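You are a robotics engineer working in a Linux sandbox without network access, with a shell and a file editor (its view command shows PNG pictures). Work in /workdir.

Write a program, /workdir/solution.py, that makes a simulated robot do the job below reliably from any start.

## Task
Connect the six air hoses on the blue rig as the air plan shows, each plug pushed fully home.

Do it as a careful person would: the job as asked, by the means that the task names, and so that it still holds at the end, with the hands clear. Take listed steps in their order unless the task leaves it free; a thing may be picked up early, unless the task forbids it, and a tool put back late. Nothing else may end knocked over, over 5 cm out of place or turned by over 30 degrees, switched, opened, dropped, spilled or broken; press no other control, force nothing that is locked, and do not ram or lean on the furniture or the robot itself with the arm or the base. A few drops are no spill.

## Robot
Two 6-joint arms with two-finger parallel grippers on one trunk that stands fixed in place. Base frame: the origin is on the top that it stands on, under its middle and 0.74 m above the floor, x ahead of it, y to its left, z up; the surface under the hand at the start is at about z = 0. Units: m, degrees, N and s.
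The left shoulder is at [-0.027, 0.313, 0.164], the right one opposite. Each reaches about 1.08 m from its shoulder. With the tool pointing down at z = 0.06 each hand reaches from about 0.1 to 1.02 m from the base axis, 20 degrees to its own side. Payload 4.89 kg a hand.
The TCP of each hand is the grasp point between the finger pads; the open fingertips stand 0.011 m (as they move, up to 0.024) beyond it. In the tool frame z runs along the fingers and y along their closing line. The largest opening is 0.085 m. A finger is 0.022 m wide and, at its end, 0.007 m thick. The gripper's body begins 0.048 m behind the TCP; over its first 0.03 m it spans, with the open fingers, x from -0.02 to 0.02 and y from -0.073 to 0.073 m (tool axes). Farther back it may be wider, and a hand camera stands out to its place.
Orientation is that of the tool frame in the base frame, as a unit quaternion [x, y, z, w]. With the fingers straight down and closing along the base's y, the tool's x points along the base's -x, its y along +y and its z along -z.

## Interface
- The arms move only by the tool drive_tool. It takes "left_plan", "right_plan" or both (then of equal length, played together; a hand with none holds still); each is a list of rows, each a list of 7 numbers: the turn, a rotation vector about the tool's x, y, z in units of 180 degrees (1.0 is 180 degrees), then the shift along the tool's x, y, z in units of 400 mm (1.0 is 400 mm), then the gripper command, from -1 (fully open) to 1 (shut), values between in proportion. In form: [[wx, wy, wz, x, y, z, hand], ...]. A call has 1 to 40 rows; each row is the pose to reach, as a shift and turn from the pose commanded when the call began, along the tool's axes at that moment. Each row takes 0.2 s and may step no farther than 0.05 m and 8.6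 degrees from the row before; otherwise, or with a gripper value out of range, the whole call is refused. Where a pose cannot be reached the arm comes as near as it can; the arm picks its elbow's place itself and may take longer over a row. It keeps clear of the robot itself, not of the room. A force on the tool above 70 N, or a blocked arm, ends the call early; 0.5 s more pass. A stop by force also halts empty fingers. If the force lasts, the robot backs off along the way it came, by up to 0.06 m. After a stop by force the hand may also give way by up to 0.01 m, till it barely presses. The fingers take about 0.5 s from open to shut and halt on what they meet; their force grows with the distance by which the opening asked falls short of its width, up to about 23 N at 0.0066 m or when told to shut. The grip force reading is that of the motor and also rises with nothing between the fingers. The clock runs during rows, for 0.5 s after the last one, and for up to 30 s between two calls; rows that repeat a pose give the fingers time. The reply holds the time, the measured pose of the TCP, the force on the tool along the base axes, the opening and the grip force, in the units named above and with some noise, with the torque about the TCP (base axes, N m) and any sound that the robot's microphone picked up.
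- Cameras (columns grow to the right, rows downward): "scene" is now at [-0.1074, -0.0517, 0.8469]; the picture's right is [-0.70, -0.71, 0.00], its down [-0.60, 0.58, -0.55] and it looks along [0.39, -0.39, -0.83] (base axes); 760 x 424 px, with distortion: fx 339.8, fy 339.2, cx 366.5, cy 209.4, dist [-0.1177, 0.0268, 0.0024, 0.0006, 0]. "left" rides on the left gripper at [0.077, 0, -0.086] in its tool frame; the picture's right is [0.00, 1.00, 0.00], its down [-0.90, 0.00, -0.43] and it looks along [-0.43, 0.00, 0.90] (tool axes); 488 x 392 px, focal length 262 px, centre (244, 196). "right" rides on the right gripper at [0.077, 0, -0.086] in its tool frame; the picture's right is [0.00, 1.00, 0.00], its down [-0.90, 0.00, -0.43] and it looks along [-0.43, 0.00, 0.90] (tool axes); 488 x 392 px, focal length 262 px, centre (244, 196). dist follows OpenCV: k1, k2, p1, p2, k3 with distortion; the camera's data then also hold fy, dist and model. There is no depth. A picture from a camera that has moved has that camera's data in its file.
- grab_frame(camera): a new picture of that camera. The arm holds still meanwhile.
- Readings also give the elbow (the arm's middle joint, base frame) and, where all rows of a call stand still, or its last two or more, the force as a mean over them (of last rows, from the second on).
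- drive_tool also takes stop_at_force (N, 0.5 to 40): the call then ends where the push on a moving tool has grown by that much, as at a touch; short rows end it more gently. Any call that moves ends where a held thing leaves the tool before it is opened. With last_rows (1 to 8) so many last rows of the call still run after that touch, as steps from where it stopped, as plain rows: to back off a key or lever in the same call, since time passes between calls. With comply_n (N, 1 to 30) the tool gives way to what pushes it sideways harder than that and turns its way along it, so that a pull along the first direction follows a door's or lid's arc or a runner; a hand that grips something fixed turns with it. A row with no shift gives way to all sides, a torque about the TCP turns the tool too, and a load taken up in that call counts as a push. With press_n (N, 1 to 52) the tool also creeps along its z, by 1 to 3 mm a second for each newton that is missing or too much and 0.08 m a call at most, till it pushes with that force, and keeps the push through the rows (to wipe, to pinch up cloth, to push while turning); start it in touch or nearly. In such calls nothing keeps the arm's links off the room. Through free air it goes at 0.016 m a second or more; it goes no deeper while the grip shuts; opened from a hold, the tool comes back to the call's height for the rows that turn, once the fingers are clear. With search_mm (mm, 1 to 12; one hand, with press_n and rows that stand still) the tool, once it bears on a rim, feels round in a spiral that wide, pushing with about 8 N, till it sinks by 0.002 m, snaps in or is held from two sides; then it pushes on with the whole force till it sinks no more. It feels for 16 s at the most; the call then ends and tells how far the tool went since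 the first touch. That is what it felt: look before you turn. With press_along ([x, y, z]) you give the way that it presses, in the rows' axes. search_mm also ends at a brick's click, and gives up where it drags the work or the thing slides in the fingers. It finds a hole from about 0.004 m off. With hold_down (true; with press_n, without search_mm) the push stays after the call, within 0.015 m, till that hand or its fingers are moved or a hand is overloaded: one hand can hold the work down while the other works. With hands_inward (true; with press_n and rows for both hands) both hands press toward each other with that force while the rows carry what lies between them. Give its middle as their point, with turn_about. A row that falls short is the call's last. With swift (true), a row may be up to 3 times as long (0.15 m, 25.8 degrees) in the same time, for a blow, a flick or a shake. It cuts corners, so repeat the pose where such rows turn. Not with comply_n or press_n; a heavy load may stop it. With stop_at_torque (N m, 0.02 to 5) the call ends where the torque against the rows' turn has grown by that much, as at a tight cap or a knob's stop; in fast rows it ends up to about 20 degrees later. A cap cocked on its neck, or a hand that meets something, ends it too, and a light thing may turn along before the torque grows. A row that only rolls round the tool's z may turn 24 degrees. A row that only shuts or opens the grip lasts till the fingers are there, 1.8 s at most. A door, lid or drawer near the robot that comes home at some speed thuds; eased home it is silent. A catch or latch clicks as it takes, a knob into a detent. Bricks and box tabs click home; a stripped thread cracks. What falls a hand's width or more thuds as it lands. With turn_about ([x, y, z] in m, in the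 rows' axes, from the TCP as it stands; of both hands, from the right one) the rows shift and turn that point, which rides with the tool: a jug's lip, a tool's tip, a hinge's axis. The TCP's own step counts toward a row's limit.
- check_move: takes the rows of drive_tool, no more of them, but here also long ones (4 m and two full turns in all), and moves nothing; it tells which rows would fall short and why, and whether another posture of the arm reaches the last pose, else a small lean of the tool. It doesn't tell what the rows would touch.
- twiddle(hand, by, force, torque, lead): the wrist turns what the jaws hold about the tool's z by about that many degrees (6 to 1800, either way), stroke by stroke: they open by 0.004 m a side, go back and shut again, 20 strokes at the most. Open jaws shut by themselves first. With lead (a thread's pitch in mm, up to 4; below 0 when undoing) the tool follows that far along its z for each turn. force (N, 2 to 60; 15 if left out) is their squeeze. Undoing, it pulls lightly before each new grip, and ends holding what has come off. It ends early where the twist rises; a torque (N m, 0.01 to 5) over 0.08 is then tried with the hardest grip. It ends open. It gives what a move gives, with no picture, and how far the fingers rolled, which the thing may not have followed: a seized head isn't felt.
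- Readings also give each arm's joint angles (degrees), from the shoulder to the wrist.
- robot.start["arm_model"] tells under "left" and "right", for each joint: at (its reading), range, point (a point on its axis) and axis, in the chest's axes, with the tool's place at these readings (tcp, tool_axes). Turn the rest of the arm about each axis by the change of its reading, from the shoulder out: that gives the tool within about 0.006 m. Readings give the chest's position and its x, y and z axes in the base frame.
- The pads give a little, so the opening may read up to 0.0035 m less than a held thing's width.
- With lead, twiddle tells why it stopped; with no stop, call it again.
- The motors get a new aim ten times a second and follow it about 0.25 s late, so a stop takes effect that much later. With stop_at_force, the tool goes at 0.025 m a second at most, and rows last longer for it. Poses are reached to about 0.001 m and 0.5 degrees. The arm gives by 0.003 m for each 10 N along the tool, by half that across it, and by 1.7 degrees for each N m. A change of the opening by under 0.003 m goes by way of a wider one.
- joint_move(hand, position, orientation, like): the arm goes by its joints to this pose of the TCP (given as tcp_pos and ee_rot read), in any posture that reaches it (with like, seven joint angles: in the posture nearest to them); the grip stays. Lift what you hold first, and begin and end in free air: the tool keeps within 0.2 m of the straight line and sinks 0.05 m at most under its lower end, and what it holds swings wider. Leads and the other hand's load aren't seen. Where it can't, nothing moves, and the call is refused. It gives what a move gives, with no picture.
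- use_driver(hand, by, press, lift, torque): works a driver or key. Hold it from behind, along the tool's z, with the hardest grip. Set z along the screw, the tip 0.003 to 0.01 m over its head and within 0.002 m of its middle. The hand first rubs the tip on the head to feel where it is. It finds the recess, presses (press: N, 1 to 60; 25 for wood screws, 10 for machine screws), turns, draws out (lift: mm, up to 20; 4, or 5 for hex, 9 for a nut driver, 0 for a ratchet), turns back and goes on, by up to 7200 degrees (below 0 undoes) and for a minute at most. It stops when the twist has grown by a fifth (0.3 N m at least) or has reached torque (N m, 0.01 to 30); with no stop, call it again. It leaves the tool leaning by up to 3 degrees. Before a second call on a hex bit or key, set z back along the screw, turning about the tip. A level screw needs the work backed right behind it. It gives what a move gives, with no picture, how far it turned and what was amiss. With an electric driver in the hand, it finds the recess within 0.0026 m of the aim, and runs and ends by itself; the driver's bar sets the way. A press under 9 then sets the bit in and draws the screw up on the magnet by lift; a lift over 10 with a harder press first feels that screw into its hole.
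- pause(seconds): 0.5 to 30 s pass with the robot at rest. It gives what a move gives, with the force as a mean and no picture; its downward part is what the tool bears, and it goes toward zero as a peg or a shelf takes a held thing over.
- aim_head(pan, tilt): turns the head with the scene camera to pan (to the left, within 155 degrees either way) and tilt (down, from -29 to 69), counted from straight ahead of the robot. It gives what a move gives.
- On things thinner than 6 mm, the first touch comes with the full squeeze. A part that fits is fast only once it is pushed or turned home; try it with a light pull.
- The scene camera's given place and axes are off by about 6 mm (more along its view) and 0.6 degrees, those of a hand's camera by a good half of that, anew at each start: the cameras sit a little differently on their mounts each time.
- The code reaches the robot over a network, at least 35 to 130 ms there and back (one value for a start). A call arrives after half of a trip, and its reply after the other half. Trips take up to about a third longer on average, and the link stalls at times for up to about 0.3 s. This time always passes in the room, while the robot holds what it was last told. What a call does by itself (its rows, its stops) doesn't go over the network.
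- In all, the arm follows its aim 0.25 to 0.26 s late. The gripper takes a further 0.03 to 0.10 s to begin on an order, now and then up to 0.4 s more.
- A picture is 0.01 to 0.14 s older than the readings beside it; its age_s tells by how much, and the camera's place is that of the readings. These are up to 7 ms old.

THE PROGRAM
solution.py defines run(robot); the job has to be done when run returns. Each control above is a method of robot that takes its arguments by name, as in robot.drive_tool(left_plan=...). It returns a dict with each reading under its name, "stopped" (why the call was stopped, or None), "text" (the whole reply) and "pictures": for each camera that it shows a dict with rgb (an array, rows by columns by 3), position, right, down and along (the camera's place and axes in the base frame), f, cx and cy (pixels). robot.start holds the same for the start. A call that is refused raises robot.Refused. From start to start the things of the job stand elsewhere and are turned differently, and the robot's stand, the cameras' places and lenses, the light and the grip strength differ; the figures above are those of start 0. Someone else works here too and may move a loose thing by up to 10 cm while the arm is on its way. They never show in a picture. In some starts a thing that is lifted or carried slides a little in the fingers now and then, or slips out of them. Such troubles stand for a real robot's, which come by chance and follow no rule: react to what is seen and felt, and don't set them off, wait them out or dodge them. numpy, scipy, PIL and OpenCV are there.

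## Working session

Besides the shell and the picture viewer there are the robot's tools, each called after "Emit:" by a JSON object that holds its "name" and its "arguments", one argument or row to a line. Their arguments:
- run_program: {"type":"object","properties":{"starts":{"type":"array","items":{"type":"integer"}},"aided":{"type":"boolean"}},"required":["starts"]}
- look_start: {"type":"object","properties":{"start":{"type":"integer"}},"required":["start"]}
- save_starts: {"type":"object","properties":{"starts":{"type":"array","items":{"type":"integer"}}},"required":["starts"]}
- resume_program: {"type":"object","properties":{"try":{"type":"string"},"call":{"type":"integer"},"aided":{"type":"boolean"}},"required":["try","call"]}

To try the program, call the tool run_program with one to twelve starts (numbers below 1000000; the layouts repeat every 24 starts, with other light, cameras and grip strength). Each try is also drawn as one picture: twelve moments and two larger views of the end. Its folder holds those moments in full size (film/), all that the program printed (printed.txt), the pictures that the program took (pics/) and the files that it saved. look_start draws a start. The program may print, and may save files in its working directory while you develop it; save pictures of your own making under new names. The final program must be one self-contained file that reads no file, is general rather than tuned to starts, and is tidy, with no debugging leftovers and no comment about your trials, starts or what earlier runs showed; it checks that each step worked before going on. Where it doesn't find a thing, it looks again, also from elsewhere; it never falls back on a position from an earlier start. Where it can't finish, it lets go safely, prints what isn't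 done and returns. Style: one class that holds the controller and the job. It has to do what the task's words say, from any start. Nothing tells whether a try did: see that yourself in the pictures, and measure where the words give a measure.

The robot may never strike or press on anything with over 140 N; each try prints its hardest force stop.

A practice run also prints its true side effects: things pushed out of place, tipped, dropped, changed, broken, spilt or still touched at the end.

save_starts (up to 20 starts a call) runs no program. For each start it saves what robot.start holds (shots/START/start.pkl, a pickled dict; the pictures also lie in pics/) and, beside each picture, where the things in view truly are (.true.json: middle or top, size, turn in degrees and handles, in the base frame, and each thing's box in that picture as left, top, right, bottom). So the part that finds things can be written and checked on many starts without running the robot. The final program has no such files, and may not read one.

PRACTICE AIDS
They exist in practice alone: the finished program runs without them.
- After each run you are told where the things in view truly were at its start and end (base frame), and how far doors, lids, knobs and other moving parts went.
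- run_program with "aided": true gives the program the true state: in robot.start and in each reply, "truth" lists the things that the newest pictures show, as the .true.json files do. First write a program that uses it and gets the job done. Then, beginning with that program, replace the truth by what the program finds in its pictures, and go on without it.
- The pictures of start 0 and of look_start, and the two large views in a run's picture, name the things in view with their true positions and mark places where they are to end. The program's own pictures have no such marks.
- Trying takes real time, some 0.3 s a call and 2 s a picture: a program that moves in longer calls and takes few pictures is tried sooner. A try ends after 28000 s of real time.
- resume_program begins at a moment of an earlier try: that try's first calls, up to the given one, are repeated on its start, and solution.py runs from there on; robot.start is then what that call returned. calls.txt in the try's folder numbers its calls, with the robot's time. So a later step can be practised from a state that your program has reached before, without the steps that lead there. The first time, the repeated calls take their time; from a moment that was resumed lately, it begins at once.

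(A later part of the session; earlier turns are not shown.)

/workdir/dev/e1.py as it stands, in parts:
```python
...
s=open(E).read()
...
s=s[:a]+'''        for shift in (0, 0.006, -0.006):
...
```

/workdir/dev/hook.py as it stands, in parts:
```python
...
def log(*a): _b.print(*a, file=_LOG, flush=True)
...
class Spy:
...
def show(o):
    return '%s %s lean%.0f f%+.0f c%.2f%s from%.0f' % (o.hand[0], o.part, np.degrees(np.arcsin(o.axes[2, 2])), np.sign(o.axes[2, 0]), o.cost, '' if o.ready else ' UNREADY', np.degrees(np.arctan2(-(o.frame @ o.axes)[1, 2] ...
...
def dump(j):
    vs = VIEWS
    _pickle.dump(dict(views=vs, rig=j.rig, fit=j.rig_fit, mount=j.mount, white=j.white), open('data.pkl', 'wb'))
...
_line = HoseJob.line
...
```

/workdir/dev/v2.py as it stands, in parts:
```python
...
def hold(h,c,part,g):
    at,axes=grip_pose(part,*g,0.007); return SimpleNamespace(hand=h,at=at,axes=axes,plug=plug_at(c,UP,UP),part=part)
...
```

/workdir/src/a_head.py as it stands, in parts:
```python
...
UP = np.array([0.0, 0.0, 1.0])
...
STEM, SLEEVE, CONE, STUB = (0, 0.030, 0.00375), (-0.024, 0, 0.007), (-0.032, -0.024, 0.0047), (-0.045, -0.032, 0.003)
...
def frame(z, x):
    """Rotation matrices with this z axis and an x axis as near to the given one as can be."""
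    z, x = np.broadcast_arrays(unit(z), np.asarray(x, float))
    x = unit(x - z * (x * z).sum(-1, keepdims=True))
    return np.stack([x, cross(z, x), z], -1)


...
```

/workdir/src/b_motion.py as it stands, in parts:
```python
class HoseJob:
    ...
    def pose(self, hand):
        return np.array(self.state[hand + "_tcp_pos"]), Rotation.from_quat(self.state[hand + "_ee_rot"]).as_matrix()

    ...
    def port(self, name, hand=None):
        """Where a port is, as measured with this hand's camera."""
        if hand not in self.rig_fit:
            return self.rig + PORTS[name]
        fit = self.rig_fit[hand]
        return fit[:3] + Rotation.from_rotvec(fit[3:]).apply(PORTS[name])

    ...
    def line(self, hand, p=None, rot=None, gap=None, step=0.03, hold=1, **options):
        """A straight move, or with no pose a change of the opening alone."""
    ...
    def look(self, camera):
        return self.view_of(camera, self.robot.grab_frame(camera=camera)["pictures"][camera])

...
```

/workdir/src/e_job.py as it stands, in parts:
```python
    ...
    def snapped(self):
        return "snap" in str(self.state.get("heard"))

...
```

```bash
cd /workdir; sed -n 260,497p src/e_job.py; cat dev/hook.py dev/r1.py b.sh
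```

```text
    def check_holds(self):
        """Notes which hands have lost their plug."""
        for hand, hold in list(self.held.items()):
            gap, colour = self.state[hand + "_finger_gap"], hold.plug.colour
            if gap < 0.002:
                self.give_up(hand)
                raise Failed("the %s hose slipped from the %s hand" % (colour, hand))
            if not self.holds(hold):
                hold.ready = False

    def give_up(self, hand):
        """Lets a plug go where it will."""
        colour, place = self.held[hand].plug.colour, self.aim[hand][0] * LEVEL
        self.let_go(hand)
        self.loose.pop(colour, None)
        if self.held:
            self.note_held()
        elif not self.home(colour):
            self.hoses.pop(colour, None)
            self.fallen[colour] = place

    def haul(self, steps, speed=0.6):
        """Moves the hands that hold a hose through these steps."""
        whole = self.follow(steps, speed)
        self.check_holds()
        if self.state["stopped"]:
            hand = max(steps, key=lambda hand: np.linalg.norm(self.state[hand + "_contact_force"]))
            if not self.withdraw(hand):
                self.give_up(hand)
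                raise Failed("the %s hand was caught and has let go" % hand)
            self.check_holds()
        self.note_held()
        if not whole:
            raise Failed("the hose was held up on the way")

    def carry(self, entries):
        """Takes the hose to the first of these goals that can be reached, and returns that entry."""
        entry, steps, twist = self.plan_carry(entries)
        self.haul(steps)
        self.twist = twist
        return entry

    def lift(self, hold):
        steps = self.lifting(hold, self.joints(hold.hand))
        if steps is not None and len(steps) > 1:
            self.haul({hold.hand: steps}, 0.4)

    def snapped(self):
        return "snap" in str(self.state.get("heard"))

    def push_home(self, hold, port):
        """Feels the held plug into its port and presses it till it snaps in. Says whether it did."""
        hand, home = hold.hand, self.port(port, hold.hand)
        axes = frame(-UP, self.aim[hand][1] @ hold.axes[0])
        seated, rot = home + axes @ hold.at, axes @ hold.axes
        for shift in (0, 0.006, -0.006):
            arrived = self.line(hand, seated + (STEM[1] + 0.005) * UP + shift * axes[:, 0], rot, step=0.01, hold=2, stop_at_force=8)
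            self.check_holds()
            if not arrived:
                break
            self.line(hand, hold=0, press_n=18, search_mm=6, press_along=(self.aim[hand][1].T @ -UP).tolist())
            height = self.pose(hand)[0][2] - seated[2]
            if not self.snapped() and height < 0.021:
                self.check_holds()
                self.line(hand, self.aim[hand][0] - (max(height, 0) + 0.006) * UP, step=0.002, stop_at_force=18)
            if self.snapped():
                return True
            self.check_holds()
            self.line(hand, self.aim[hand][0] + (STEM[1] + 0.006 - height) * UP, step=0.005, stop_at_force=12)
        self.line(hand, seated + DESCENT[0] * UP, step=0.01, stop_at_force=10)
        return False

    def set_down(self):
        """Lowers whatever the hands hold as far as they can go, and lets it go."""
        for hand, hold in list(self.held.items()):
            del self.held[hand]
            for _ in range(2):
                if not self.shift(hand, -0.35 * UP, stop_at_force=4):
                    break
            self.held[hand] = hold
            self.give_up(hand)

    # ------------------------------------------------------------------ the job

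    def pick_up(self, colour):
        """Takes a hose from the table, or its free end from wherever that has come to rest."""
        hand, views = (self.sight_loose if self.home(colour) else self.sight_lying)(colour)
        if colour != self.next_hose():
            return
        option = self.choose_pick([hand], colour, views)
        if option is None:
            raise Failed("no way to take the %s hose" % colour)
        self.take(option, views)
        self.fitter, self.twist = option.fitter, 0.0
        self.lying.pop(colour, None)

    def pass_on(self, hold):
        """One hand offers a plug and the other takes it."""
        colour, taker = hold.plug.colour, OTHER[hold.hand]
        self.twist *= len(self.home(colour))
        self.carry(self.meetings(hold))
        views = []
        if hold.part != "sleeve" or not self.home(colour) or not self.holds(hold):
            views = self.sight_plug(taker, colour) or (self.search_held(hold) and self.sight_plug(taker, colour))
            self.check_holds()
            if not views:
                raise Failed("the offered %s plug was not seen" % colour)
        options = self.catches(taker, self.loose[colour], self.joints(hold.hand), self.twist)
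        if not options:
            raise Failed("no way to take the offered %s plug" % colour)
        self.take(options[0], views)
        if self.home(colour) or np.linalg.norm(self.aim[taker][0] - self.aim[hold.hand][0]) < 0.45 * hold.plug.tail:
            self.let_go(hold.hand)
        self.note_held()

    def fit(self, hold):
        """Pushes a plug home, while the other hand holds the other end if that isn't home yet."""
        hand, colour, hold.ready = hold.hand, hold.plug.colour, False
        starts = [(self.held[name], self.joints(name)) for name in (hand, OTHER[hand]) if name in self.held]
        port = self.carry(self.fittings(starts, self.twist, 100))[2]
        if not self.push_home(hold, port):
            self.blocked.append((port, self.aim[hand][1] @ hold.axes[0]))
            raise Failed("the %s plug did not go in" % colour)
        self.seated[port] = colour
        del self.held[hand]
        if self.held:
            self.note_held()
        else:
            self.loose.pop(colour)
            self.hoses[colour] = hose_curve(self.port(port), -UP, self.port(twin_port(port)), -UP)
        self.let_go(hand)
        self.plans.clear()
        if not self.held:
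            self.inspect()

    def release(self, hold):
        """Lets one end of a hose go, if that can be done from where it would hang from the other hand anyway."""
        try:
            self.carry(self.partings(hold))
        finally:
            if len(self.held) == 2:
                self.give_up(hold.hand)

    def work_on(self, colour):
        """Does the next step with a hose."""
        holds = sorted(self.held.values(), key=lambda hold: (hold.ready, hold.hand != self.fitter))
        if not holds:
            return self.pick_up(colour)
        hold = holds[0]
        if len(holds) == 1:
            self.lift(hold)
            self.use(hold.hand, 0.0)
        if hold.ready and hold.hand == self.fitter and len(holds) == len(self.free_ports(colour)):
            self.fit(hold)
        elif len(holds) == 1:
            self.pass_on(hold)
        else:
            self.release(hold)

    def next_hose(self):
        """The hose to work on: one that is begun, else the next in the plan, unless another lies over its ports."""
        def rank(colour):
            return self.failures[colour] // 5 - 2 * len(self.home(colour))

        for hold in self.held.values():
            return hold.plug.colour
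        waiting = [colour for colour in PLAN if not self.connected(colour) and self.failures[colour] < 20]
        if not waiting:
            return None
        first = min(waiting, key=rank)
        span = np.linspace(*[self.port(name)[:2] for name in PLAN[first]], 12)
        across = [colour for colour in waiting if colour in self.lying
                  and (distances(self.lying[colour].outline[:, :2], span).min(-1) < 0.025).sum() > 2]
        return min(across + [first], key=rank)

    def prepare(self):
        self.find_rig()
        self.choose_parking()
        for hand in HANDS[::-1]:
            self.use(hand, FULL_GAP)
            self.calibrate(hand)
        if not self.rig_fit:
            raise Failed("the ports were not found")
        self.find_hoses()

    def connect_all(self):
        for _ in range(200):
            colour = self.next_hose()
            if colour is None:
                return
            try:
                self.work_on(colour)
            except (Failed, self.robot.Refused) as trouble:
                print("%s; trying again" % trouble)
                self.failures[colour] += 1
                self.plans.clear()
                if self.failures[colour] % 5 == 0:
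                    self.set_down()

    def inspect(self):
        """Looks the rig over: notes how its hoses stand, and takes a plug that is not home as not connected."""
        hand, rises = self.working, np.arange(0.001, 0.032, 0.002)
        targets = np.array([self.port(name) + rise * UP for name in PORTS for rise in (0, 0.14)])
        views = self.views_round(hand, targets, (0.36, 0.42), (30, 45, 65), 4)
        if not views:
            return
        empty = [name for view in views for name in self.spot_ports(view, 0.003)]
        for name, colour in list(self.seated.items()):
            shoulders = self.port(name, hand) + rises[:, None] * UP
            scores = self.plug_scores(colour, views, shoulders, 0 * shoulders - UP)
            if scores[:2].max() < (0.25 if name in empty else scores.max() - 0.3):
                print("the %s plug is not home in port %s" % (colour, name))
                del self.seated[name]
                self.loose.pop(colour, None)
                self.hoses.pop(colour, None)
                if self.home(colour):
                    self.note_loose(plug_at(colour, shoulders[scores.argmax()], -UP))
        for colour in filter(self.connected, PLAN):
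            line = self.trace(*[plug_at(colour, self.port(name, hand), -UP) for name in PLAN[colour]], views)
            if self.hose_evidence(colour, views, line, unit(np.gradient(line, axis=0))).mean() > 0.25:
                self.hoses[colour] = line[np.linspace(0, len(line) - 1, 31).round().astype(int)]

    def run(self):
        try:
            self.prepare()
            self.connect_all()
        except (Failed, self.robot.Refused) as trouble:
            print("giving up: %s" % trouble)
        self.set_down()
        for hand in self.parking:
            self.park(hand)
        left = [colour for colour in PLAN if not self.connected(colour)]
        print("not connected: " + ", ".join(left) if left else "all six hoses are connected")


def run(robot):
    HoseJob(robot).run()


# ---- development only
import builtins as _b, time as _time, pickle as _pickle
_LOG = open('log.txt', 'w')
def log(*a): _b.print(*a, file=_LOG, flush=True)
np.set_printoptions(precision=4, suppress=True, linewidth=200)
class Spy:
    last = None
    def __init__(s, robot):
        s.r, s.start, s.Refused, s.n, s.truth, s.t0 = robot, robot.start, robot.Refused, 0, robot.start.get('truth'), _time.time()
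    def __getattr__(s, name):
        f = getattr(s.r, name)
        def call(**k):
            t = _time.time(); r = f(**k); s.n += 1
            if name == 'grab_frame':
                s.truth = r.get('truth'); h = k['camera']
                if h + '_tcp_pos' in r and s.last and np.linalg.norm(np.subtract(r[h + '_tcp_pos'], s.last[h + '_tcp_pos'])) > 0.0007: log('   LAG', np.subtract(r[h + '_tcp_pos'], s.last[h + '_tcp_pos']))
            elif name == 'drive_tool':
                h = 'left' if 'left_plan' in k else 'right'; s.last = r
                odd = [x[:60] for x in (r['stopped'], r.get('heard'), *[q for q in r if 'out of reach' in q]) if x]
                F = r.get(h + '_mean force', r[h + '_contact_force'])
                if odd or np.linalg.norm(F) > 3 or VERBOSE:
                    log('   #%d %s rows %d t %.0f F %s gap %s %s %s' % (s.n, h, len(k[h + '_plan']), r['time'], F, r[h + '_finger_gap'], {a: b for a, b in k.items() if a[-5:] != '_plan' and a != 'press_along'} or '', odd or ''))
            return r
        return call
VERBOSE = False
_drive = HoseJob.drive
def drive(s, poses, **o):
    ok = _drive(s, poses, **o); hand = next(iter(poses)); points, rots = poses[hand]
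    if s.state['stopped'] and ('blocked' in s.state['stopped'] or 'passed' in s.state['stopped']):
        q = inverse(hand, *s.pose(hand)); log('BLOCK', s.state['stopped'][:200], '| q', np.degrees(q).round(1), 'tcp', s.pose(hand)[0], 'aim', points[-1], 'margins', s.margins(hand, q)[:11].round(3), 'other', np.degrees(s.joints(HANDS[hand == 'left'])).round(0))
    short = [k for k in s.state if 'out of reach' in k]
    if short:
        log('SHORT', [l for l in s.state['text'].split('\n') if 'reach' in l])
        for h in poses: q = inverse(h, *s.pose(h)); log('  ', h, np.degrees(q).round(), s.margins(h, q)[:11].round(3))
    return ok
HoseJob.drive = drive

def _wrap(name, fmt):
    f = getattr(HoseJob, name)
    def g(s, *a, **k):
        t = _time.process_time()
        try: r = f(s, *a, **k)
        except Failed as e:
            log(' !', name, 'failed:', e); raise
        log(' ', name, '#%d' % s.robot.n, fmt(s, r, *a), '(%.0f s)' % (_time.process_time() - t)); return r
    setattr(HoseJob, name, g)
def show(o):
    return '%s %s lean%.0f f%+.0f c%.2f%s from%.0f' % (o.hand[0], o.part, np.degrees(np.arcsin(o.axes[2, 2])), np.sign(o.axes[2, 0]), o.cost, '' if o.ready else ' UNREADY', np.degrees(np.arctan2(-(o.frame @ o.axes)[1, 2], -(o.frame @ o.axes)[0, 2])) % 360)
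def where(s):
    t = []
    for h, hold in s.held.items():
        p, ax = s.held_pose(hold, s.joints(h)); t.append('%s %s %s' % (h[0], p.round(3), ax[:, 2].round(2)))
    return ' '.join(t)
def tru(s, c):
    return [(np.array(t.get('middle', t.get('top'))), t.get('turn')) for t in (s.robot.truth or []) if t['name'] == c + ' hose plug']
def plugs_text(ps): return ' | '.join('%s %s %.2f' % (p.shoulder, p.along.round(2), p.score) for p in ps)
_wrap('find_plugs', lambda s, r, c, *a: '%s: %s' % (c, plugs_text(r)))
_wrap('choose_pick', lambda s, r, h, c, v: '%s %s' % (c, r and show(r) + ' fitter ' + r.fitter))
_wrap('carry', lambda s, r, e: 'c%.2f (%d of %d) %s %s twist %.0f' % (r[0], [x is r for x in e].index(True), len(e), r[2:] or '', where(s), np.degrees(s.twist)))
_wrap('take', lambda s, r, o, v: '%s gap %s' % (show(o), s.state[o.hand + '_finger_gap']))
_wrap('push_home', lambda s, r, o, p: '%s %s %s' % (p, r, [l[-28:] for l in s.state['text'].split('\n') if 'search' in l or 'touch' in l]))
_wrap('calibrate', lambda s, r, h: '%s %d %s' % (h, len(r), s.rig_fit.get(h)))
_look = HoseJob.look
VIEWS = []
def look(s, c):
    v = _look(s, c); v.truth = s.robot.truth; v.n = s.robot.n; VIEWS.append(slim(v)); return v
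HoseJob.look = look
def dump(j):
    vs = VIEWS
    _pickle.dump(dict(views=vs, rig=j.rig, fit=j.rig_fit, mount=j.mount, white=j.white), open('data.pkl', 'wb'))
def dangle(s, hand, colour, port, tag):
    s.look(hand); home = s.port(port, hand)
    log('   ', tag, 'tcp', s.pose(hand)[0] - home, [(np.array(t['centre']) - home).round(3).tolist() + [t['yaw'], t['tilt']] for t in s.robot.truth or [] if t['name'] == colour + ' hose plug'],
        [(np.array(t['corners']) - home).round(3).tolist() for t in s.robot.truth or [] if t['name'] == colour + ' air hose'])

def true_plugs(s, colour, ref=0):
    return [(np.array(t['centre']) - ref).round(3).tolist() + [t['yaw'], t['tilt']] for t in s.robot.truth or [] if t['name'] == colour + ' hose plug']
_wrap('sight_plug', lambda s, r, h, c: '%s truth %s' % (r and [v.n for v in r], true_plugs(s, c)))
_wrap('sight_lying', lambda s, r, c: 'under %s truth %s' % (s.lying[c].under, true_plugs(s, c)))
_inspect = HoseJob.inspect
def inspect(s):
    log('== inspect #%d' % s.robot.n); save_state(s); n = len(VIEWS); seated = dict(s.seated); _inspect(s)
    log('CHECK', [k for k in seated if k not in s.seated], 'views', [v.n for v in VIEWS[n:]], [hose_error(s, c) for c in PLAN if s.connected(c)])
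HoseJob.inspect = inspect
_line = HoseJob.line
def line(s, hand, *a, **k):
    ok = _line(s, hand, *a, **k)
    if 'search_mm' in k and not s.snapped() and hand in s.held:
        hold = s.held[hand]; p, rot = s.pose(hand); ax = rot @ hold.axes.T; sh = p - ax @ hold.at
        port = min(PLAN[hold.plug.colour], key=lambda n: np.linalg.norm(s.port(n) - sh)); home = s.port(port, hand)
        log('NOSNAP', port, show(hold), 'model shoulder', sh - home, 'along', ax[:, 2].round(2), 'az', ax[:, 0].round(2), 'T', s.state[hand + '_wrist_torque'], [l[-70:] for l in s.state['text'].split('\n') if 'search' in l or 'touch' in l])
        st = s.state; v = s.look(hand); s.state = st; log('    pic', v.n, 'true', true_plugs(s, hold.plug.colour, home))
    return ok
HoseJob.line = line
_wrap('give_way', lambda s, r, h: '%s side %s tool %s' % (h, r.round(2), (r @ s.aim[h][1]).round(2)))
_wrap('search_held', lambda s, r, h: r)
_wrap('give_up', lambda s, r, h: h)
_wrap('set_down', lambda s, r: '')
def hose_error(s, c):
    for v in VIEWS[::-1][:4]:
        for t in v.truth or []:
            if t['name'] == c + ' air hose' and 'corners' in t:
                P = np.array(t['corners']); fine = make_interp_spline(np.arange(31), s.hoses[c], 1)(np.linspace(0, 30, 200))
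                nom = hose_curve(s.port(PLAN[c][0]), -UP, s.port(PLAN[c][1]), -UP)
                return '%s %.3f/%.3f' % (c, distances(P, fine).min(-1).max(), distances(P, nom).min(-1).max())
def print(*a): log('PRINT', *a); _b.print(*a)
_work = HoseJob.work_on
def work_on(s, c):
    log('==', c, '#%d t %.0f' % (s.robot.n, s.state['time'])); save_state(s)
    try: _work(s, c)
    except Failed as e:
        log(' !! ', e); s.dev_fails = getattr(s, 'dev_fails', 0) + 1
        if s.dev_fails >= MAX_FAILS: raise KeyboardInterrupt
        raise
HoseJob.work_on = work_on
MAX_FAILS = 9
def slim(v): return SimpleNamespace(**{**vars(v), 'maps': {}, 'range': None, 'to_robot': (v.to_robot[::4, ::4] * 127).astype(np.uint8), 'clear': (v.clear * 255).astype(np.uint8)})
def save_state(s):
    d = {k: v for k, v in vars(s).items() if k not in ('robot', 'state', 'overview', 'plans')}
    d['overview'] = [v.n for v in s.overview]
    d['state'] = {k: v for k, v in s.state.items() if k != 'pictures'}
    _pickle.dump(d, open('state%04d.pkl' % s.robot.n, 'wb'))


def restore(j, run, start, n):
    f = '/workdir/runs/%03d_start%d/' % (run, start)
    d = _pickle.load(open(f + 'state%04d.pkl' % n, 'rb')); d.pop('state'); d.pop('dev_fails', 0); vars(j).update(d); j.robot.n = n
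    want = j.overview; V = {}
    for v in _pickle.load(open(f + 'data.pkl', 'rb'))['views']:
        if v.n <= n: VIEWS.append(SimpleNamespace(**vars(v)))
        if v.n in want:
            j.place(v, j.mount[v.camera]); v.clear = v.clear.astype(np.float32) / 255; h, w = v.clear.shape
            px = np.stack(np.meshgrid(np.arange(1.5, w, 4), np.arange(1.5, h, 4)), -1)
            v.range = cv2.resize(j.sight_range(v.pos, rays(v, px)).astype(np.float32), (w, h)); V[v.n] = v
    j.overview = [V[i] for i in j.overview]
def find_resume(robot):
    import glob
    t = robot.start['time']; best = None
    for f in glob.glob('/workdir/runs/*/state*.pkl'):
        if int(f.split('/')[3][:3]) in RESUME_RUNS:
            st = _pickle.load(open(f, 'rb'))['state']
            e = abs(st['time'] - t) + 100 * np.abs(np.r_[st['left_tcp_pos'], st['right_tcp_pos']] - np.r_[robot.start['left_tcp_pos'], robot.start['right_tcp_pos']]).sum()
            if best is None or e < best[0]: best = (e, f)
    a = best[1].split('/'); log('resume', best)
    return int(a[3][:3]), int(a[3].split('start')[1]), int(a[4][5:9])
def run(robot):
    import traceback
    robot = Spy(robot); j = HoseJob(robot)
    try:
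        j.run()
    except (Exception, KeyboardInterrupt): log(traceback.format_exc())
    finally: dump(j)
    log('done %.0f s' % (_time.time() - robot.t0), j.seated)
cd /workdir; cat src/*.py dev/hook.py dev/${1:-r1}.py > solution.py; python3 -m pyflakes solution.py 2>/dev/null | head; python3 -c "import ast;ast.parse(open('solution.py').read())"
```

```bash
cd /workdir; sed -n 296,322p src/a_head.py; cat dev/d.py | head -70; cat dev/ed.py; cat lf.sh lg.sh sm.sh; cp -r src dev/src_v35; ls runs | tail -15; df -h /workdir | tail -1
```

```text
    """Points of a hose, how much it matters to push them, and how far a hand should keep from them."""
    return SimpleNamespace(points=points, weight=weight, berth=berth)


def hanging_from(shoulder, along, tail):
    """About where the shoulder of the far plug hangs from a held one."""
    return shoulder - along * (0.085, 0.085, 0.12) - 0.72 * tail * UP


def laid_flat(shoulder, along, tolerance):
    """A plug's pose, set flat on the table if it nearly is."""
    if abs(shoulder[2] + along[2] * SLEEVE[0] / 2 - SLEEVE[2]) > tolerance or abs(along[2]) > 0.055:
        return shoulder, along
    return np.r_[shoulder[:2], SLEEVE[2]], unit(along * LEVEL)


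def hose_curve(start, start_along, end, end_along):
    """The curve of a hose between two plugs, given by their shoulders and directions."""
    start, start_along, end, end_along = [v[..., None, :] for v in (start, start_along, end, end_along)]
    t, pull = np.linspace(0, 1, 31)[:, None], 0.15
    chord = (1 - t) ** 2 * (1 + 2 * t) * (start + CONE[0] * start_along) + t ** 2 * (3 - 2 * t) * (end + CONE[0] * end_along)
    bulge = -3 * t * (1 - t) * ((1 - t) * start_along + t * end_along)
    for _ in range(6):
        used = np.linalg.norm(np.diff(chord + pull * bulge, axis=-2), axis=-1, keepdims=True).sum(-2, keepdims=True)
        pull = np.clip(pull + 0.7 * (HOSE_LENGTH - used), 0.02, 0.25)
    return chord + pull * bulge

import os; os.environ["OPENBLAS_NUM_THREADS"]="1"
import pickle,sys,time,os,glob
os.chdir('/workdir/tmp'); exec(''.join(open(f).read() for f in sorted(glob.glob('/workdir/src/*.py')))); os.chdir('/workdir')
np.set_printoptions(precision=4, suppress=True, linewidth=200)
class R: pass
def job(s):
    r=R(); r.start=pickle.load(open(f'shots/{s%24}/start.pkl','rb')); return HoseJob(r)
def fixv(j,v):
    v.clear=v.clear.astype(np.float32)/255; h,w=v.clear.shape; v.maps={}
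    v.to_robot=cv2.resize(v.to_robot.astype(np.float32)/127,(w,h),interpolation=cv2.INTER_NEAREST) if hasattr(v,'to_robot') else v.clear*2
    px=np.stack(np.meshgrid(np.arange(1.5,w,4),np.arange(1.5,h,4)),-1)
    v.range=cv2.resize(j.sight_range(v.pos,rays(v,px)).astype(np.float32),(w,h))
def data(s):
    f=sorted(glob.glob(f'runs/01[4-6]_start{s}/data.pkl'))[-1]; d=pickle.load(open(f,'rb')); j=job(s)
    j.rig,j.rig_fit,j.mount=d['rig'],d['fit'],d['mount']
    for v in d['views']: fixv(j,v)
    j.choose_parking()
    for h in HANDS: j.balance(h,[v for v in d['views'] if v.camera==h]); j.aim[h]=forward(h,j.parking[h])
    return j,d['views']
STARTS=[0,2,6,7,8,12,13,14,21]
_D={}
def load(run,s,n=None):
    """job with the state saved at call n (or the last before it), and the views by call number"""
    f=f'runs/{run:03d}_start{s}'
    if f not in _D: _D[f]=pickle.load(open(f+'/data.pkl','rb'))
    d=_D[f]; j=job(s)
    st=sorted(glob.glob(f+'/state*.pkl')); st=[x for x in st if n is None or int(x[-8:-4])<=n][-1]
    vars(j).update(pickle.load(open(st,'rb')))
    V={}
    for v in d['views']:
        if v.clear.dtype==np.uint8:
            j.place(v,j.mount[v.camera]); fixv(j,v)
        V[v.n]=v
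    j.overview=[V[i] for i in (sum(j.overview.values(),[]) if isinstance(j.overview,dict) else j.overview) if i in V]
    return j,V
def truth(v,name): return [t for t in v.truth or [] if t['name']==name]
def crop(v,p,r=50,z=3,marks=()):
    c=project(v,p); M=np.array([[z,0,z*(r-c[0])],[0,z,z*(r-c[1])]]); im=cv2.warpAffine(v.rgb,M,(2*r*z,2*r*z),flags=cv2.INTER_CUBIC)[...,::-1].copy()
    cl=cv2.warpAffine(v.clear,M,(2*r*z,2*r*z)); im[(cl>0.3)&(cl<0.7)]=(0,255,255)
    for m in marks:
        q=(project(v,m)@M[:,:2].T+M[:,2]).reshape(-1,2)
        for a in q: cv2.circle(im,tuple(np.round(a).astype(int).tolist()),2,(255,0,255),-1)
    cv2.putText(im,str(v.n),(5,15),0,0.5,(0,255,255),1); return im
def sheet(ims,cols,out='tmp/m.png'):
    ims=list(ims)
    while len(ims)%cols: ims.append(ims[0]*0)
    cv2.imwrite(out,np.vstack([np.hstack(ims[i:i+cols]) for i in range(0,len(ims),cols)]))
def sub(f,a,b,n=1):
    s=open(f).read(); assert s.count(a)>=1,(f,a); open(f,'w').write(s.replace(a,b) if n==0 else s.replace(a,b,n))
A='/workdir/src/a_head.py'; B='/workdir/src/b_motion.py'; C='/workdir/src/c_plugs.py'; D='/workdir/src/d_plan.py'; E='/workdir/src/e_job.py'
# usage: lf.sh RUN START [lines before]: the failures with what led to them
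W=${W:-230} sh /workdir/lg.sh $1 $2 | grep -v "^PRINT\|^ ! \|give_way\|^<run_path\|^Keyboard\|choose_pick" | sed "s/stopped in row//; s/ hand): the force on the tool chang.*/)/; s/{'stop_at_force': \(.*\)}/sf\1/" | grep -B${3:-7} "^ !!\|NOSNAP\|BLOCK\|SHORT\|^CHECK \[.[A-Z0-9]"
# usage: lg.sh RUN START [from-pattern]
grep -v "press_n\|stop_at_force': 8} $\|^  File\|^    [a-z~^]\|^Traceback\|^During\|^$\|^     " /workdir/runs/$(printf %03d $1)_start$2/log.txt | cut -c1-${W:-210}
for d in /workdir/runs/$(printf %03d $1)_start*; do echo "-- $(basename $d)"; grep "^ !!\|^done\|Error\|SHORT\|MOVE\|force'\] *$\|^CHECK" $d/log.txt | cut -c1-200; done
034_start21
034_start6
034_start8
035_start12
035_start13
035_start14
035_start17
035_start2
035_start21
035_start3
035_start4
035_start6
035_start7
035_start8
035_start9
/dev/vda        252G  5.3G   76G   7% /
```

```bash
cd /workdir; grep -h "NOSNAP" runs/035_*/log.txt | cut -c1-260 | head -50
```

```text
NOSNAP GATE SHUT r sleeve lean30 f-1 c0.81 UNREADY from7 model shoulder [-0.0068  0.0029  0.0255] along [-0.09  0.04 -1.  ] az [ 0.87 -0.48 -0.1 ] T [0.08, 0.07, -0.03] ['the right tool went since the first touch: [-0.0049, 0.0039, -0.0059]']
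NOSNAP GATE SHUT r sleeve lean30 f-1 c0.81 UNREADY from7 model shoulder [ 0.0139 -0.002  -0.0021] along [-0.01  0.02 -1.  ] az [ 0.86 -0.5  -0.02] T [0.0, 0.05, -0.01] ['the right tool went since the first touch: [0.0083, 0.0006, -0.0273]']
NOSNAP GATE SHUT r sleeve lean30 f-1 c0.81 UNREADY from7 model shoulder [-0.0056 -0.0036  0.0216] along [ 0.01  0.   -1.  ] az [ 0.87 -0.5   0.01] T [0.04, -0.13, -0.02] ['the right tool went since the first touch: [-0.0003, -0.0054, -0.0026]']
NOSNAP GATE SHUT r sleeve lean40 f-1 c0.32 UNREADY from345 model shoulder [-0.0008  0.0004  0.01  ] along [ 0.   -0.02 -1.  ] az [ 0.94  0.33 -0.01] T [-0.08, -0.04, 0.01] ['the right tool went since the first touch: [-0.001, 0.0011, -0.0026]']
NOSNAP BLOW r sleeve lean48 f+1 c0.28 UNREADY from281 model shoulder [-0.0002  0.0003  0.009 ] along [ 0.03  0.01 -1.  ] az [-0.63 -0.78 -0.02] T [-0.06, -0.06, -0.04] ['the right tool went since the first touch: [-0.0011, -0.0002, -0.0037]']
NOSNAP KNOCK l sleeve lean55 f+1 c1.57 UNREADY from66 model shoulder [-0.0072 -0.0005 -0.0043] along [-0.09 -0.09 -0.99] az [ 0.86  0.49 -0.12] T [-0.07, -0.04, 0.03] ['the left tool went since the first touch: [-0.0051, 0.0016, -0.0239]']
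NOSNAP KNOCK l sleeve lean55 f+1 c1.57 UNREADY from66 model shoulder [ 0.0044  0.003  -0.005 ] along [-0.03 -0.05 -1.  ] az [ 0.87  0.49 -0.05] T [-0.04, -0.05, 0.05] ['the left tool went since the first touch: [0.0007, 0.001, -0.0104]']
NOSNAP KNOCK l sleeve lean55 f+1 c1.57 UNREADY from66 model shoulder [-0.011  -0.0015 -0.0056] along [ 0.   -0.01 -1.  ] az [ 0.87  0.5  -0.01] T [-0.11, 0.09, 0.09] ['the left tool went since the first touch: [-0.0063, 0.0009, 0.0]']
NOSNAP BLOW r sleeve lean48 f+1 c0.34 UNREADY from287 model shoulder [-0.0012  0.0003  0.0085] along [ 0.04  0.   -1.  ] az [-0.62 -0.79 -0.02] T [0.07, -0.48, -0.18] ['the right tool went since the first touch: [-0.0025, -0.0007, -0.0039]']
NOSNAP BLOW r sleeve lean48 f+1 c0.34 UNREADY from287 model shoulder [-0.0009 -0.0003  0.0062] along [ 0.03  0.02 -1.  ] az [-0.65 -0.76 -0.04] T [-0.08, 0.11, -0.05] ['the right tool went since the first touch: [0.0022, 0.0037, -0.0214]']
NOSNAP GATE SHUT r sleeve lean48 f+1 c0.06 UNREADY from335 model shoulder [ 0.0021 -0.0059  0.0197] along [-0.  0. -1.] az [-0.35 -0.94 -0.  ] T [-0.13, 0.01, -0.05] ['the right tool went since the first touch: [0.0016, -0.0056, -0.0083]']
NOSNAP GATE SHUT r sleeve lean48 f+1 c0.06 UNREADY from335 model shoulder [-0.0053 -0.0124 -0.0047] along [-0.03 -0.01 -1.  ] az [-0.37 -0.93  0.02] T [0.01, -0.02, 0.01] ['the right tool went since the first touch: [-0.0029, -0.0056, -0.0085]']
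NOSNAP GATE SHUT r sleeve lean48 f+1 c0.06 UNREADY from335 model shoulder [ 0.0021 -0.0044  0.0023] along [-0.01 -0.06 -1.  ] az [-0.34 -0.94  0.06] T [0.0, 0.05, -0.01] ['the right tool went since the first touch: [0.0002, -0.0083, -0.0113]']
NOSNAP 2 r sleeve lean40 f+1 c1.55 UNREADY from356 model shoulder [-0.0006 -0.0024  0.0293] along [ 0.03  0.01 -1.  ] az [-0.87 -0.48 -0.03] T [0.01, 0.04, -0.06] ['the right tool went since the first touch: [-0.0007, -0.0019, -0.0081]']
NOSNAP 2 r sleeve lean40 f+1 c1.55 UNREADY from356 model shoulder [-0.0005 -0.0025  0.0264] along [ 0.  0. -1.] az [-0.86 -0.51 -0.  ] T [0.18, 0.05, 0.0] ['the right tool went since the first touch: [0.0053, 0.0003, -0.0025]']
NOSNAP 2 r sleeve lean40 f+1 c1.55 UNREADY from356 model shoulder [0.0025 0.0019 0.0098] along [ 0.07 -0.01 -1.  ] az [-0.9  -0.44 -0.06] T [-0.01, 0.06, -0.06] ['the right tool went since the first touch: [-0.006, 0.0005, -0.0196]']
NOSNAP LIFT UP r sleeve lean55 f+1 c0.92 UNREADY from305 model shoulder [ 0.0024 -0.0046  0.0263] along [ 0.  0. -1.] az [0.64 0.77 0.  ] T [0.09, 0.02, 0.02] ['the right tool went since the first touch: [0.0019, -0.0049, -0.0023]']
NOSNAP LIFT UP r sleeve lean55 f+1 c0.92 UNREADY from305 model shoulder [-0.0015  0.004   0.0243] along [ 0.01 -0.01 -1.  ] az [ 0.64  0.77 -0.  ] T [-0.24, -0.1, 0.02] ['the right tool went since the first touch: [-0.006, -0.0008, -0.002]']
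NOSNAP LIFT UP r sleeve lean55 f+1 c0.92 UNREADY from305 model shoulder [-0.0058 -0.0075  0.0154] along [-0.03 -0.02 -1.  ] az [ 0.64  0.76 -0.04] T [-0.08, 0.07, 0.03] ['the right tool went since the first touch: [-0.0012, -0.0015, -0.0091]']
NOSNAP KNOCK r sleeve lean48 f+1 c0.54 UNREADY from4 model shoulder [ 0.0078 -0.0021 -0.0005] along [ 0.01 -0.03 -1.  ] az [ 0.87  0.49 -0.  ] T [-0.03, 0.01, -0.01] ['the right tool went since the first touch: [0.0073, -0.0005, -0.0268]']
NOSNAP KNOCK r sleeve lean48 f+1 c0.54 UNREADY from4 model shoulder [ 0.0176  0.0061 -0.0099] along [ 0.01 -0.02 -1.  ] az [0.86 0.51 0.  ] T [-0.06, -0.02, -0.01] ['the right tool went since the first touch: [0.0097, 0.0038, -0.0092]']
NOSNAP KNOCK r sleeve lean48 f+1 c0.54 UNREADY from4 model shoulder [ 0.0062 -0.0022 -0.0015] along [ 0.03 -0.01 -1.  ] az [0.87 0.49 0.02] T [-0.02, 0.03, 0.0] ['the right tool went since the first touch: [0.0086, 0.0006, -0.0139]']
NOSNAP 2 r sleeve lean55 f+1 c1.40 UNREADY from25 model shoulder [-0.0002  0.0017  0.0119] along [-0.01 -0.02 -1.  ] az [ 0.33 -0.94  0.01] T [-0.11, 0.03, 0.01] ['the right tool went since the first touch: [0.0017, 0.0034, -0.0193]']
NOSNAP 2 r sleeve lean55 f+1 c1.40 UNREADY from25 model shoulder [-0.0031 -0.0019  0.0263] along [ 0.  0. -1.] az [ 0.3  -0.95 -0.  ] T [0.07, -0.07, -0.02] ['the right tool went since the first touch: [-0.0066, 0.0035, -0.002]']
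NOSNAP 2 r sleeve lean55 f+1 c1.40 UNREADY from25 model shoulder [-0.0011  0.0051  0.0124] along [ 0. -0. -1.] az [ 0.27 -0.96  0.  ] T [-0.04, 0.03, -0.03] ['the right tool went since the first touch: [-0.0001, -0.0008, -0.0048]']
NOSNAP 2 r sleeve lean48 f+1 c1.85 UNREADY from267 model shoulder [0.0016 0.001  0.0121] along [ 0.05  0.02 -1.  ] az [-0.86 -0.51 -0.05] T [-0.13, 0.01, 0.0] ['the right tool went since the first touch: [-0.0031, 0.0021, -0.017]']
NOSNAP 2 r sleeve lean48 f+1 c1.85 UNREADY from267 model shoulder [-0.0016 -0.0028  0.0207] along [-0.01 -0.   -1.  ] az [-0.85 -0.52  0.01] T [-0.04, 0.0, 0.04] ['the right tool went since the first touch: [0.0033, -0.0004, -0.0077]']
NOSNAP 2 r sleeve lean48 f+1 c1.85 UNREADY from267 model shoulder [0.0142 0.0082 0.0035] along [-0.01 -0.02 -1.  ] az [-0.87 -0.49  0.02] T [-0.04, -0.02, -0.01] ['the right tool went since the first touch: [0.0088, 0.0058, -0.0146]']
NOSNAP 2 r sleeve lean55 f+1 c2.14 UNREADY from302 model shoulder [ 0.0013 -0.0049  0.0257] along [ 0.01 -0.   -1.  ] az [-0.64  0.77 -0.01] T [0.2, -0.07, -0.08] ['the right tool went since the first touch: [0.0028, -0.0047, -0.0046]']
NOSNAP 2 r sleeve lean55 f+1 c2.14 UNREADY from302 model shoulder [-0.0017  0.0071 -0.0074] along [-0.08  0.11 -0.99] az [-0.65  0.75  0.14] T [0.13, 0.12, 0.0] ['the right tool went since the first touch: [0.0037, -0.0019, -0.0321]']
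NOSNAP 2 r sleeve lean55 f+1 c2.14 UNREADY from302 model shoulder [ 0.0038 -0.0044 -0.0002] along [-0.01 -0.02 -1.  ] az [-0.63  0.78 -0.  ] T [-0.07, 0.07, -0.02] ['the right tool went since the first touch: [0.0007, 0.0007, -0.0102]']
NOSNAP 2 l sleeve lean62 f+1 c0.87 UNREADY from102 model shoulder [-0.0012 -0.0009  0.0092] along [-0.04  0.01 -1.  ] az [ 0.51  0.86 -0.01] T [0.03, -0.01, 0.0] ['the left tool went since the first touch: [-0.0008, 0.0, -0.0197]']
NOSNAP 2 l sleeve lean62 f+1 c0.87 UNREADY from102 model shoulder [0.0049 0.0091 0.0164] along [-0.03 -0.03 -1.  ] az [ 0.51  0.86 -0.04] T [0.03, 0.01, 0.02] ['the left tool went since the first touch: [0.0018, 0.005, -0.0129]']
NOSNAP 2 l sleeve lean62 f+1 c0.87 UNREADY from102 model shoulder [ 0.002  -0.0021  0.0177] along [-0.01 -0.   -1.  ] az [ 0.53  0.85 -0.01] T [-0.01, 0.28, -0.12] ['the left tool went since the first touch: [0.005, 0.0029, -0.0061]']
NOSNAP 2 l sleeve lean56 f+1 c1.68 UNREADY from88 model shoulder [-0.      0.0002  0.0101] along [-0.01  0.   -1.  ] az [-0.34  0.94  0.01] T [0.13, 0.07, 0.02] ['the left tool went since the first touch: [-0.0004, -0.0007, -0.0186]']
NOSNAP 2 l sleeve lean56 f+1 c1.68 UNREADY from88 model shoulder [-0.0061  0.0021  0.0261] along [ 0.01 -0.   -1.  ] az [-0.36  0.93 -0.01] T [-0.05, -0.23, -0.01] ['the left tool went since the first touch: [-0.0048, -0.0039, -0.0037]']
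NOSNAP 2 l sleeve lean56 f+1 c1.68 UNREADY from88 model shoulder [ 0.0071 -0.0063  0.0155] along [ 0. -0. -1.] az [-0.36  0.93 -0.  ] T [0.16, 0.07, 0.0] ['the left tool went since the first touch: [0.0058, -0.0021, -0.0106]']
NOSNAP LIFT UP r sleeve lean40 f-1 c0.68 UNREADY from89 model shoulder [0.0021 0.0041 0.0258] along [-0.01  0.01 -1.  ] az [ 0.53  0.85 -0.  ] T [0.01, 0.24, -0.08] ['the right tool went since the first touch: [0.003, 0.003, -0.0037]']
NOSNAP LIFT UP r sleeve lean40 f-1 c0.68 UNREADY from89 model shoulder [0.0048 0.0105 0.0219] along [-0.   -0.01 -1.  ] az [ 0.52  0.85 -0.01] T [-0.07, 0.22, -0.06] ['the right tool went since the first touch: [0.0018, 0.0044, -0.004]']
NOSNAP LIFT UP r sleeve lean40 f-1 c0.68 UNREADY from89 model shoulder [-0.0066 -0.003   0.0177] along [-0.   -0.01 -1.  ] az [ 0.51  0.86 -0.01] T [-0.24, 0.13, -0.02] ['the right tool went since the first touch: [-0.0042, 0.0019, -0.0042]']
NOSNAP LIFT UP r sleeve lean40 f-1 c0.82 UNREADY from296 model shoulder [0.0051 0.0008 0.0242] along [-0.01  0.   -1.  ] az [ 0.77  0.64 -0.  ] T [0.07, 0.2, -0.04] ['the right tool went since the first touch: [0.0051, 0.0005, -0.005]']
NOSNAP 2 r sleeve lean55 f+1 c1.94 UNREADY from331 model shoulder [-0.      0.0002  0.0098] along [-0.01 -0.06 -1.  ] az [ 0.47 -0.88  0.04] T [-0.06, -0.03, -0.05] ['the right tool went since the first touch: [-0.0004, 0.0007, -0.0177]']
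NOSNAP 2 r sleeve lean55 f+1 c1.94 UNREADY from331 model shoulder [ 0.0004 -0.0024  0.0145] along [-0.    0.02 -1.  ] az [ 0.49 -0.87 -0.02] T [-0.2, -0.04, -0.09] ['the right tool went since the first touch: [-0.003, 0.0027, -0.0136]']
NOSNAP 2 r sleeve lean55 f+1 c1.94 UNREADY from331 model shoulder [0.0021 0.0032 0.0245] along [ 0.    0.01 -1.  ] az [ 0.48 -0.88 -0.01] T [0.23, 0.04, -0.03] ['the right tool went since the first touch: [0.0052, -0.0019, -0.0024]']
NOSNAP 2 r sleeve lean55 f+1 c2.39 UNREADY from253 model shoulder [0.0005 0.     0.0134] along [-0.    0.03 -1.  ] az [0.48 0.88 0.03] T [0.16, 0.07, 0.03] ['the right tool went since the first touch: [-0.0002, -0.0016, -0.0055]']
NOSNAP 2 r sleeve lean55 f+1 c2.39 UNREADY from253 model shoulder [0.0011 0.0007 0.0126] along [-0.02  0.03 -1.  ] az [0.47 0.88 0.02] T [0.18, 0.09, 0.05] ['the right tool went since the first touch: [-0.0018, -0.0068, -0.016]']
NOSNAP 2 r sleeve lean55 f+1 c2.39 UNREADY from253 model shoulder [-0.0034 -0.0016  0.0261] along [-0.01  0.   -1.  ] az [ 0.54  0.84 -0.  ] T [-0.01, 0.22, -0.08] ['the right tool went since the first touch: [0.0003, 0.0035, -0.0022]']
NOSNAP GATE SHUT r sleeve lean40 f-1 c0.16 UNREADY from304 model shoulder [-0.0007  0.0013  0.0072] along [-0.   -0.01 -1.  ] az [ 0.74 -0.68  0.  ] T [-0.13, -0.03, 0.03] ['the right tool went since the first touch: [-0.0011, 0.0015, -0.0053]']
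NOSNAP GATE SHUT r sleeve lean48 f+1 c0.07 UNREADY from346 model shoulder [-0.0033 -0.0041  0.0242] along [ 0.01  0.   -1.  ] az [-0.53 -0.85 -0.  ] T [0.03, -0.18, -0.02] ['the right tool went since the first touch: [-0.0033, -0.0046, -0.0046]']
NOSNAP GATE SHUT r sleeve lean48 f+1 c0.07 UNREADY from346 model shoulder [-0.0066 -0.0088  0.02  ] along [ 0.01 -0.   -1.  ] az [-0.51 -0.86 -0.  ] T [0.0, -0.2, -0.06] ['the right tool went since the first touch: [-0.0041, -0.0038, -0.0044]']
```

```bash
cd /workdir; cat > dev/x1.py <<'EOF'

class Done(BaseException): pass
_ph = HoseJob.push_home
def xp(s, hold, port):
    hand, home = hold.hand, s.port(port, hold.hand)
    axes = frame(-UP, s.aim[hand][1] @ hold.axes[0])
    seated, rot = home + axes @ hold.at, axes @ hold.axes
    top = seated + (STEM[1] + 0.003) * UP
    def tr(tag):
        st = s.state; v = s.look(hand); s.state = st
        p, r = s.pose(hand); ax = r @ hold.axes.T; sh = p - ax @ hold.at
        T = [t for t in s.robot.truth or [] if t['name'] == hold.plug.colour + ' hose plug']
        if not T: return log('X', tag, 'pic', v.n, 'no truth')
        t = min(T, key=lambda t: np.linalg.norm(np.array(t['centre']) - sh))
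        log('X', tag, 'pic', v.n, 'true-model', ((np.array(t['centre']) - sh) @ axes * 1000).round(1), t['yaw'], t['tilt'], 'model-home', ((sh - home) @ axes * 1000).round(1))
    s.line(hand, top + 0.002 * UP, rot, step=0.01, hold=2, stop_at_force=8)
    log('X grip', show(hold), port, 'axes x', axes[:, 0].round(2)); tr('start')
    def peck(dx, dy):
        o = axes @ [dx / 1000, dy / 1000, 0]
        s.line(hand, top + o, rot, step=0.004, hold=1)
        p0 = s.pose(hand)[0]
        ok = s.line(hand, top + o - 0.009 * UP, rot, step=0.001, hold=1, stop_at_force=2.5)
        p = s.pose(hand)[0]; F = np.array(s.state[hand + '_contact_force'])
        log('X peck', dx, dy, ok, 'above', ((p0 - top) @ axes * 1000).round(1), 'at', ((p - seated - STEM[1] * UP) @ axes * 1000).round(1), 'F', (F @ axes).round(1), s.state['time'])
        s.line(hand, top + o, rot, step=0.004, hold=0)
        return ok
    xs = [dx for dx in (0, 1, 2, 3, 4, -1, -2, -3, -4) if peck(dx, 0)]
    tr('after x')
    cx = np.mean(xs) if xs else 0
    ys = [dy for dy in (0, 1, 2, 3, -1, -2, -3) if peck(cx, dy)]
    tr('after y')
    cy = np.mean(ys) if ys else 0
    for press, dx in ((3, 3), (3, -3), (5, 3), (5, -3), (5, 4.5), (5, -4.5)):
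        o = axes @ [(cx + dx) / 1000, cy / 1000, 0]
        s.line(hand, top + o, rot, step=0.004, hold=1); t = s.state['time']
        _line(s, hand, hold=0, press_n=press, search_mm=6, press_along=(s.aim[hand][1].T @ -UP).tolist())
        p = s.pose(hand)[0]; F = np.array(s.state[hand + '_contact_force'])
        log('X search', press, dx, 'at', ((p - seated - STEM[1] * UP) @ axes * 1000).round(1), 'F', (F @ axes).round(1), 'dt %.1f' % (s.state['time'] - t), s.state.get('heard'))
        if s.snapped(): raise Done
        s.line(hand, p + (top[2] - p[2]) * UP, step=0.004, hold=1)
        tr('after search')
    raise Done
HoseJob.push_home = xp
def run(robot):
    import traceback
    robot = Spy(robot); j = HoseJob(robot)
    try:
        j.run()
    except BaseException: log(traceback.format_exc())
    finally: dump(j)
    log('done %.0f s' % (_time.time() - robot.t0), j.seated)
EOF
sh b.sh x1
```

```text
(no output)
```

Emit:
{"name": "run_program", "arguments": {
  "starts": [6,17],
  "aided": true
}}

```text
start 6: the program ran to its end; ended at 396 s after 136 calls; force stops 0; side effects: ar orange hose a is still touched; ar orange hose b is still touched; picture: runs/036_start6/film.png
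truly, at the start (base frame, m): blue air hose middle [0.297, -0.632, 0.009]; blue hose plug middle [0.189, -0.635, 0.007], turned -76.0 degrees; blue hose plug middle [0.2, -0.68, 0.007], turned -77.0 degrees; black air hose middle [0.233, -0.184, 0.004]; black hose plug middle [0.138, -0.231, 0.007], turned -59.0 degrees; black hose plug middle [0.162, -0.27, 0.007], turned -59.0 degrees; green air hose middle [0.485, -0.03, 0.005]; green hose plug middle [0.403, 0.041, 0.007], turned -119.0 degrees; green hose plug middle [0.385, 0.012, 0.007], turned -124.0 degrees; yellow air hose middle [0.475, -0.716, 0.004]; yellow hose plug middle [0.371, -0.751, 0.007], turned -59.0 degrees; yellow hose plug middle [0.394, -0.79, 0.007], turned -59.0 degrees; orange air hose middle [0.421, -0.624, 0.004]; orange hose plug middle [0.337, -0.553, 0.007], turned -118.0 degrees; orange hose plug middle [0.315, -0.593, 0.007], turned -118.0 degrees; red air hose middle [0.264, -0.021, 0.004]
truly, at the end (base frame, m): blue air hose middle [0.27, -0.618, 0.004]; blue hose plug middle [0.166, -0.643, 0.008], turned -64.0 degrees; blue hose plug middle [0.181, -0.681, 0.007], turned -66.0 degrees; black air hose middle [0.233, -0.184, 0.004]; black hose plug middle [0.138, -0.231, 0.007], turned -59.0 degrees; black hose plug middle [0.162, -0.27, 0.007], turned -59.0 degrees; green air hose middle [0.485, -0.03, 0.005]; green hose plug middle [0.403, 0.041, 0.007], turned -119.0 degrees; green hose plug middle [0.385, 0.012, 0.007], turned -124.0 degrees; yellow hose plug middle [0.371, -0.751, 0.007], turned -59.0 degrees; yellow hose plug middle [0.394, -0.79, 0.007], turned -59.0 degrees; orange air hose middle [0.404, -0.333, 0.217]; orange hose plug middle [0.419, -0.424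, 0.104], turned 6.0 degrees; orange hose plug middle [0.505, -0.238, 0.215], turned 90.0 degrees; red air hose middle [0.264, -0.021, 0.004]; red hose plug middle [0.162, -0.061, 0.007], turned -57.0 degrees

start 17: the program ran to its end; ended at 409 s after 142 calls; force stops 0; side effects: ar orange hose a is still touched; ar orange hose b is still touched; picture: runs/036_start17/film.png
truly, at the start (base frame, m): blue air hose middle [0.253, -0.77, 0.004]; blue hose plug middle [0.147, -0.741, 0.007], turned -93.0 degrees; blue hose plug middle [0.145, -0.786, 0.007], turned -94.0 degrees; black air hose middle [0.39, -0.358, 0.004]; black hose plug middle [0.285, -0.327, 0.007], turned -94.0 degrees; black hose plug middle [0.282, -0.373, 0.007], turned -94.0 degrees; green air hose middle [0.271, -0.201, 0.004]; green hose plug middle [0.163, -0.18, 0.007], turned -89.0 degrees; green hose plug middle [0.164, -0.226, 0.007], turned -89.0 degrees; yellow air hose middle [0.305, -0.918, 0.004]; yellow hose plug middle [0.217, -0.853, 0.007], turned -115.0 degrees; yellow hose plug middle [0.198, -0.895, 0.007], turned -115.0 degrees; orange air hose middle [0.224, -0.685, 0.007]; orange hose plug middle [0.132, -0.62, 0.007], turned -100.0 degrees; orange hose plug middle [0.124, -0.666, 0.007], turned -100.0 degrees; red air hose middle [0.288, -0.261, 0.004]
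truly, at the end (base frame, m): blue air hose middle [0.253, -0.77, 0.004]; blue hose plug middle [0.147, -0.741, 0.007], turned -93.0 degrees; blue hose plug middle [0.145, -0.786, 0.007], turned -94.0 degrees; black air hose middle [0.39, -0.358, 0.004]; black hose plug middle [0.285, -0.327, 0.007], turned -94.0 degrees; black hose plug middle [0.282, -0.373, 0.007], turned -94.0 degrees; green air hose middle [0.271, -0.201, 0.004]; green hose plug middle [0.163, -0.18, 0.007], turned -89.0 degrees; green hose plug middle [0.164, -0.226, 0.007], turned -89.0 degrees; yellow air hose middle [0.305, -0.918, 0.004]; yellow hose plug middle [0.217, -0.853, 0.007], turned -115.0 degrees; yellow hose plug middle [0.198, -0.895, 0.007], turned -115.0 degrees; orange air hose middle [0.456, -0.549, 0.229]; orange hose plug middle [0.415, -0.625, 0.105], turned 22.0 degrees; orange hose plug middle [0.489, -0.449, 0.18], turned -1.0 degrees; red air hose middle [0.288, -0.261, 0.004]
```

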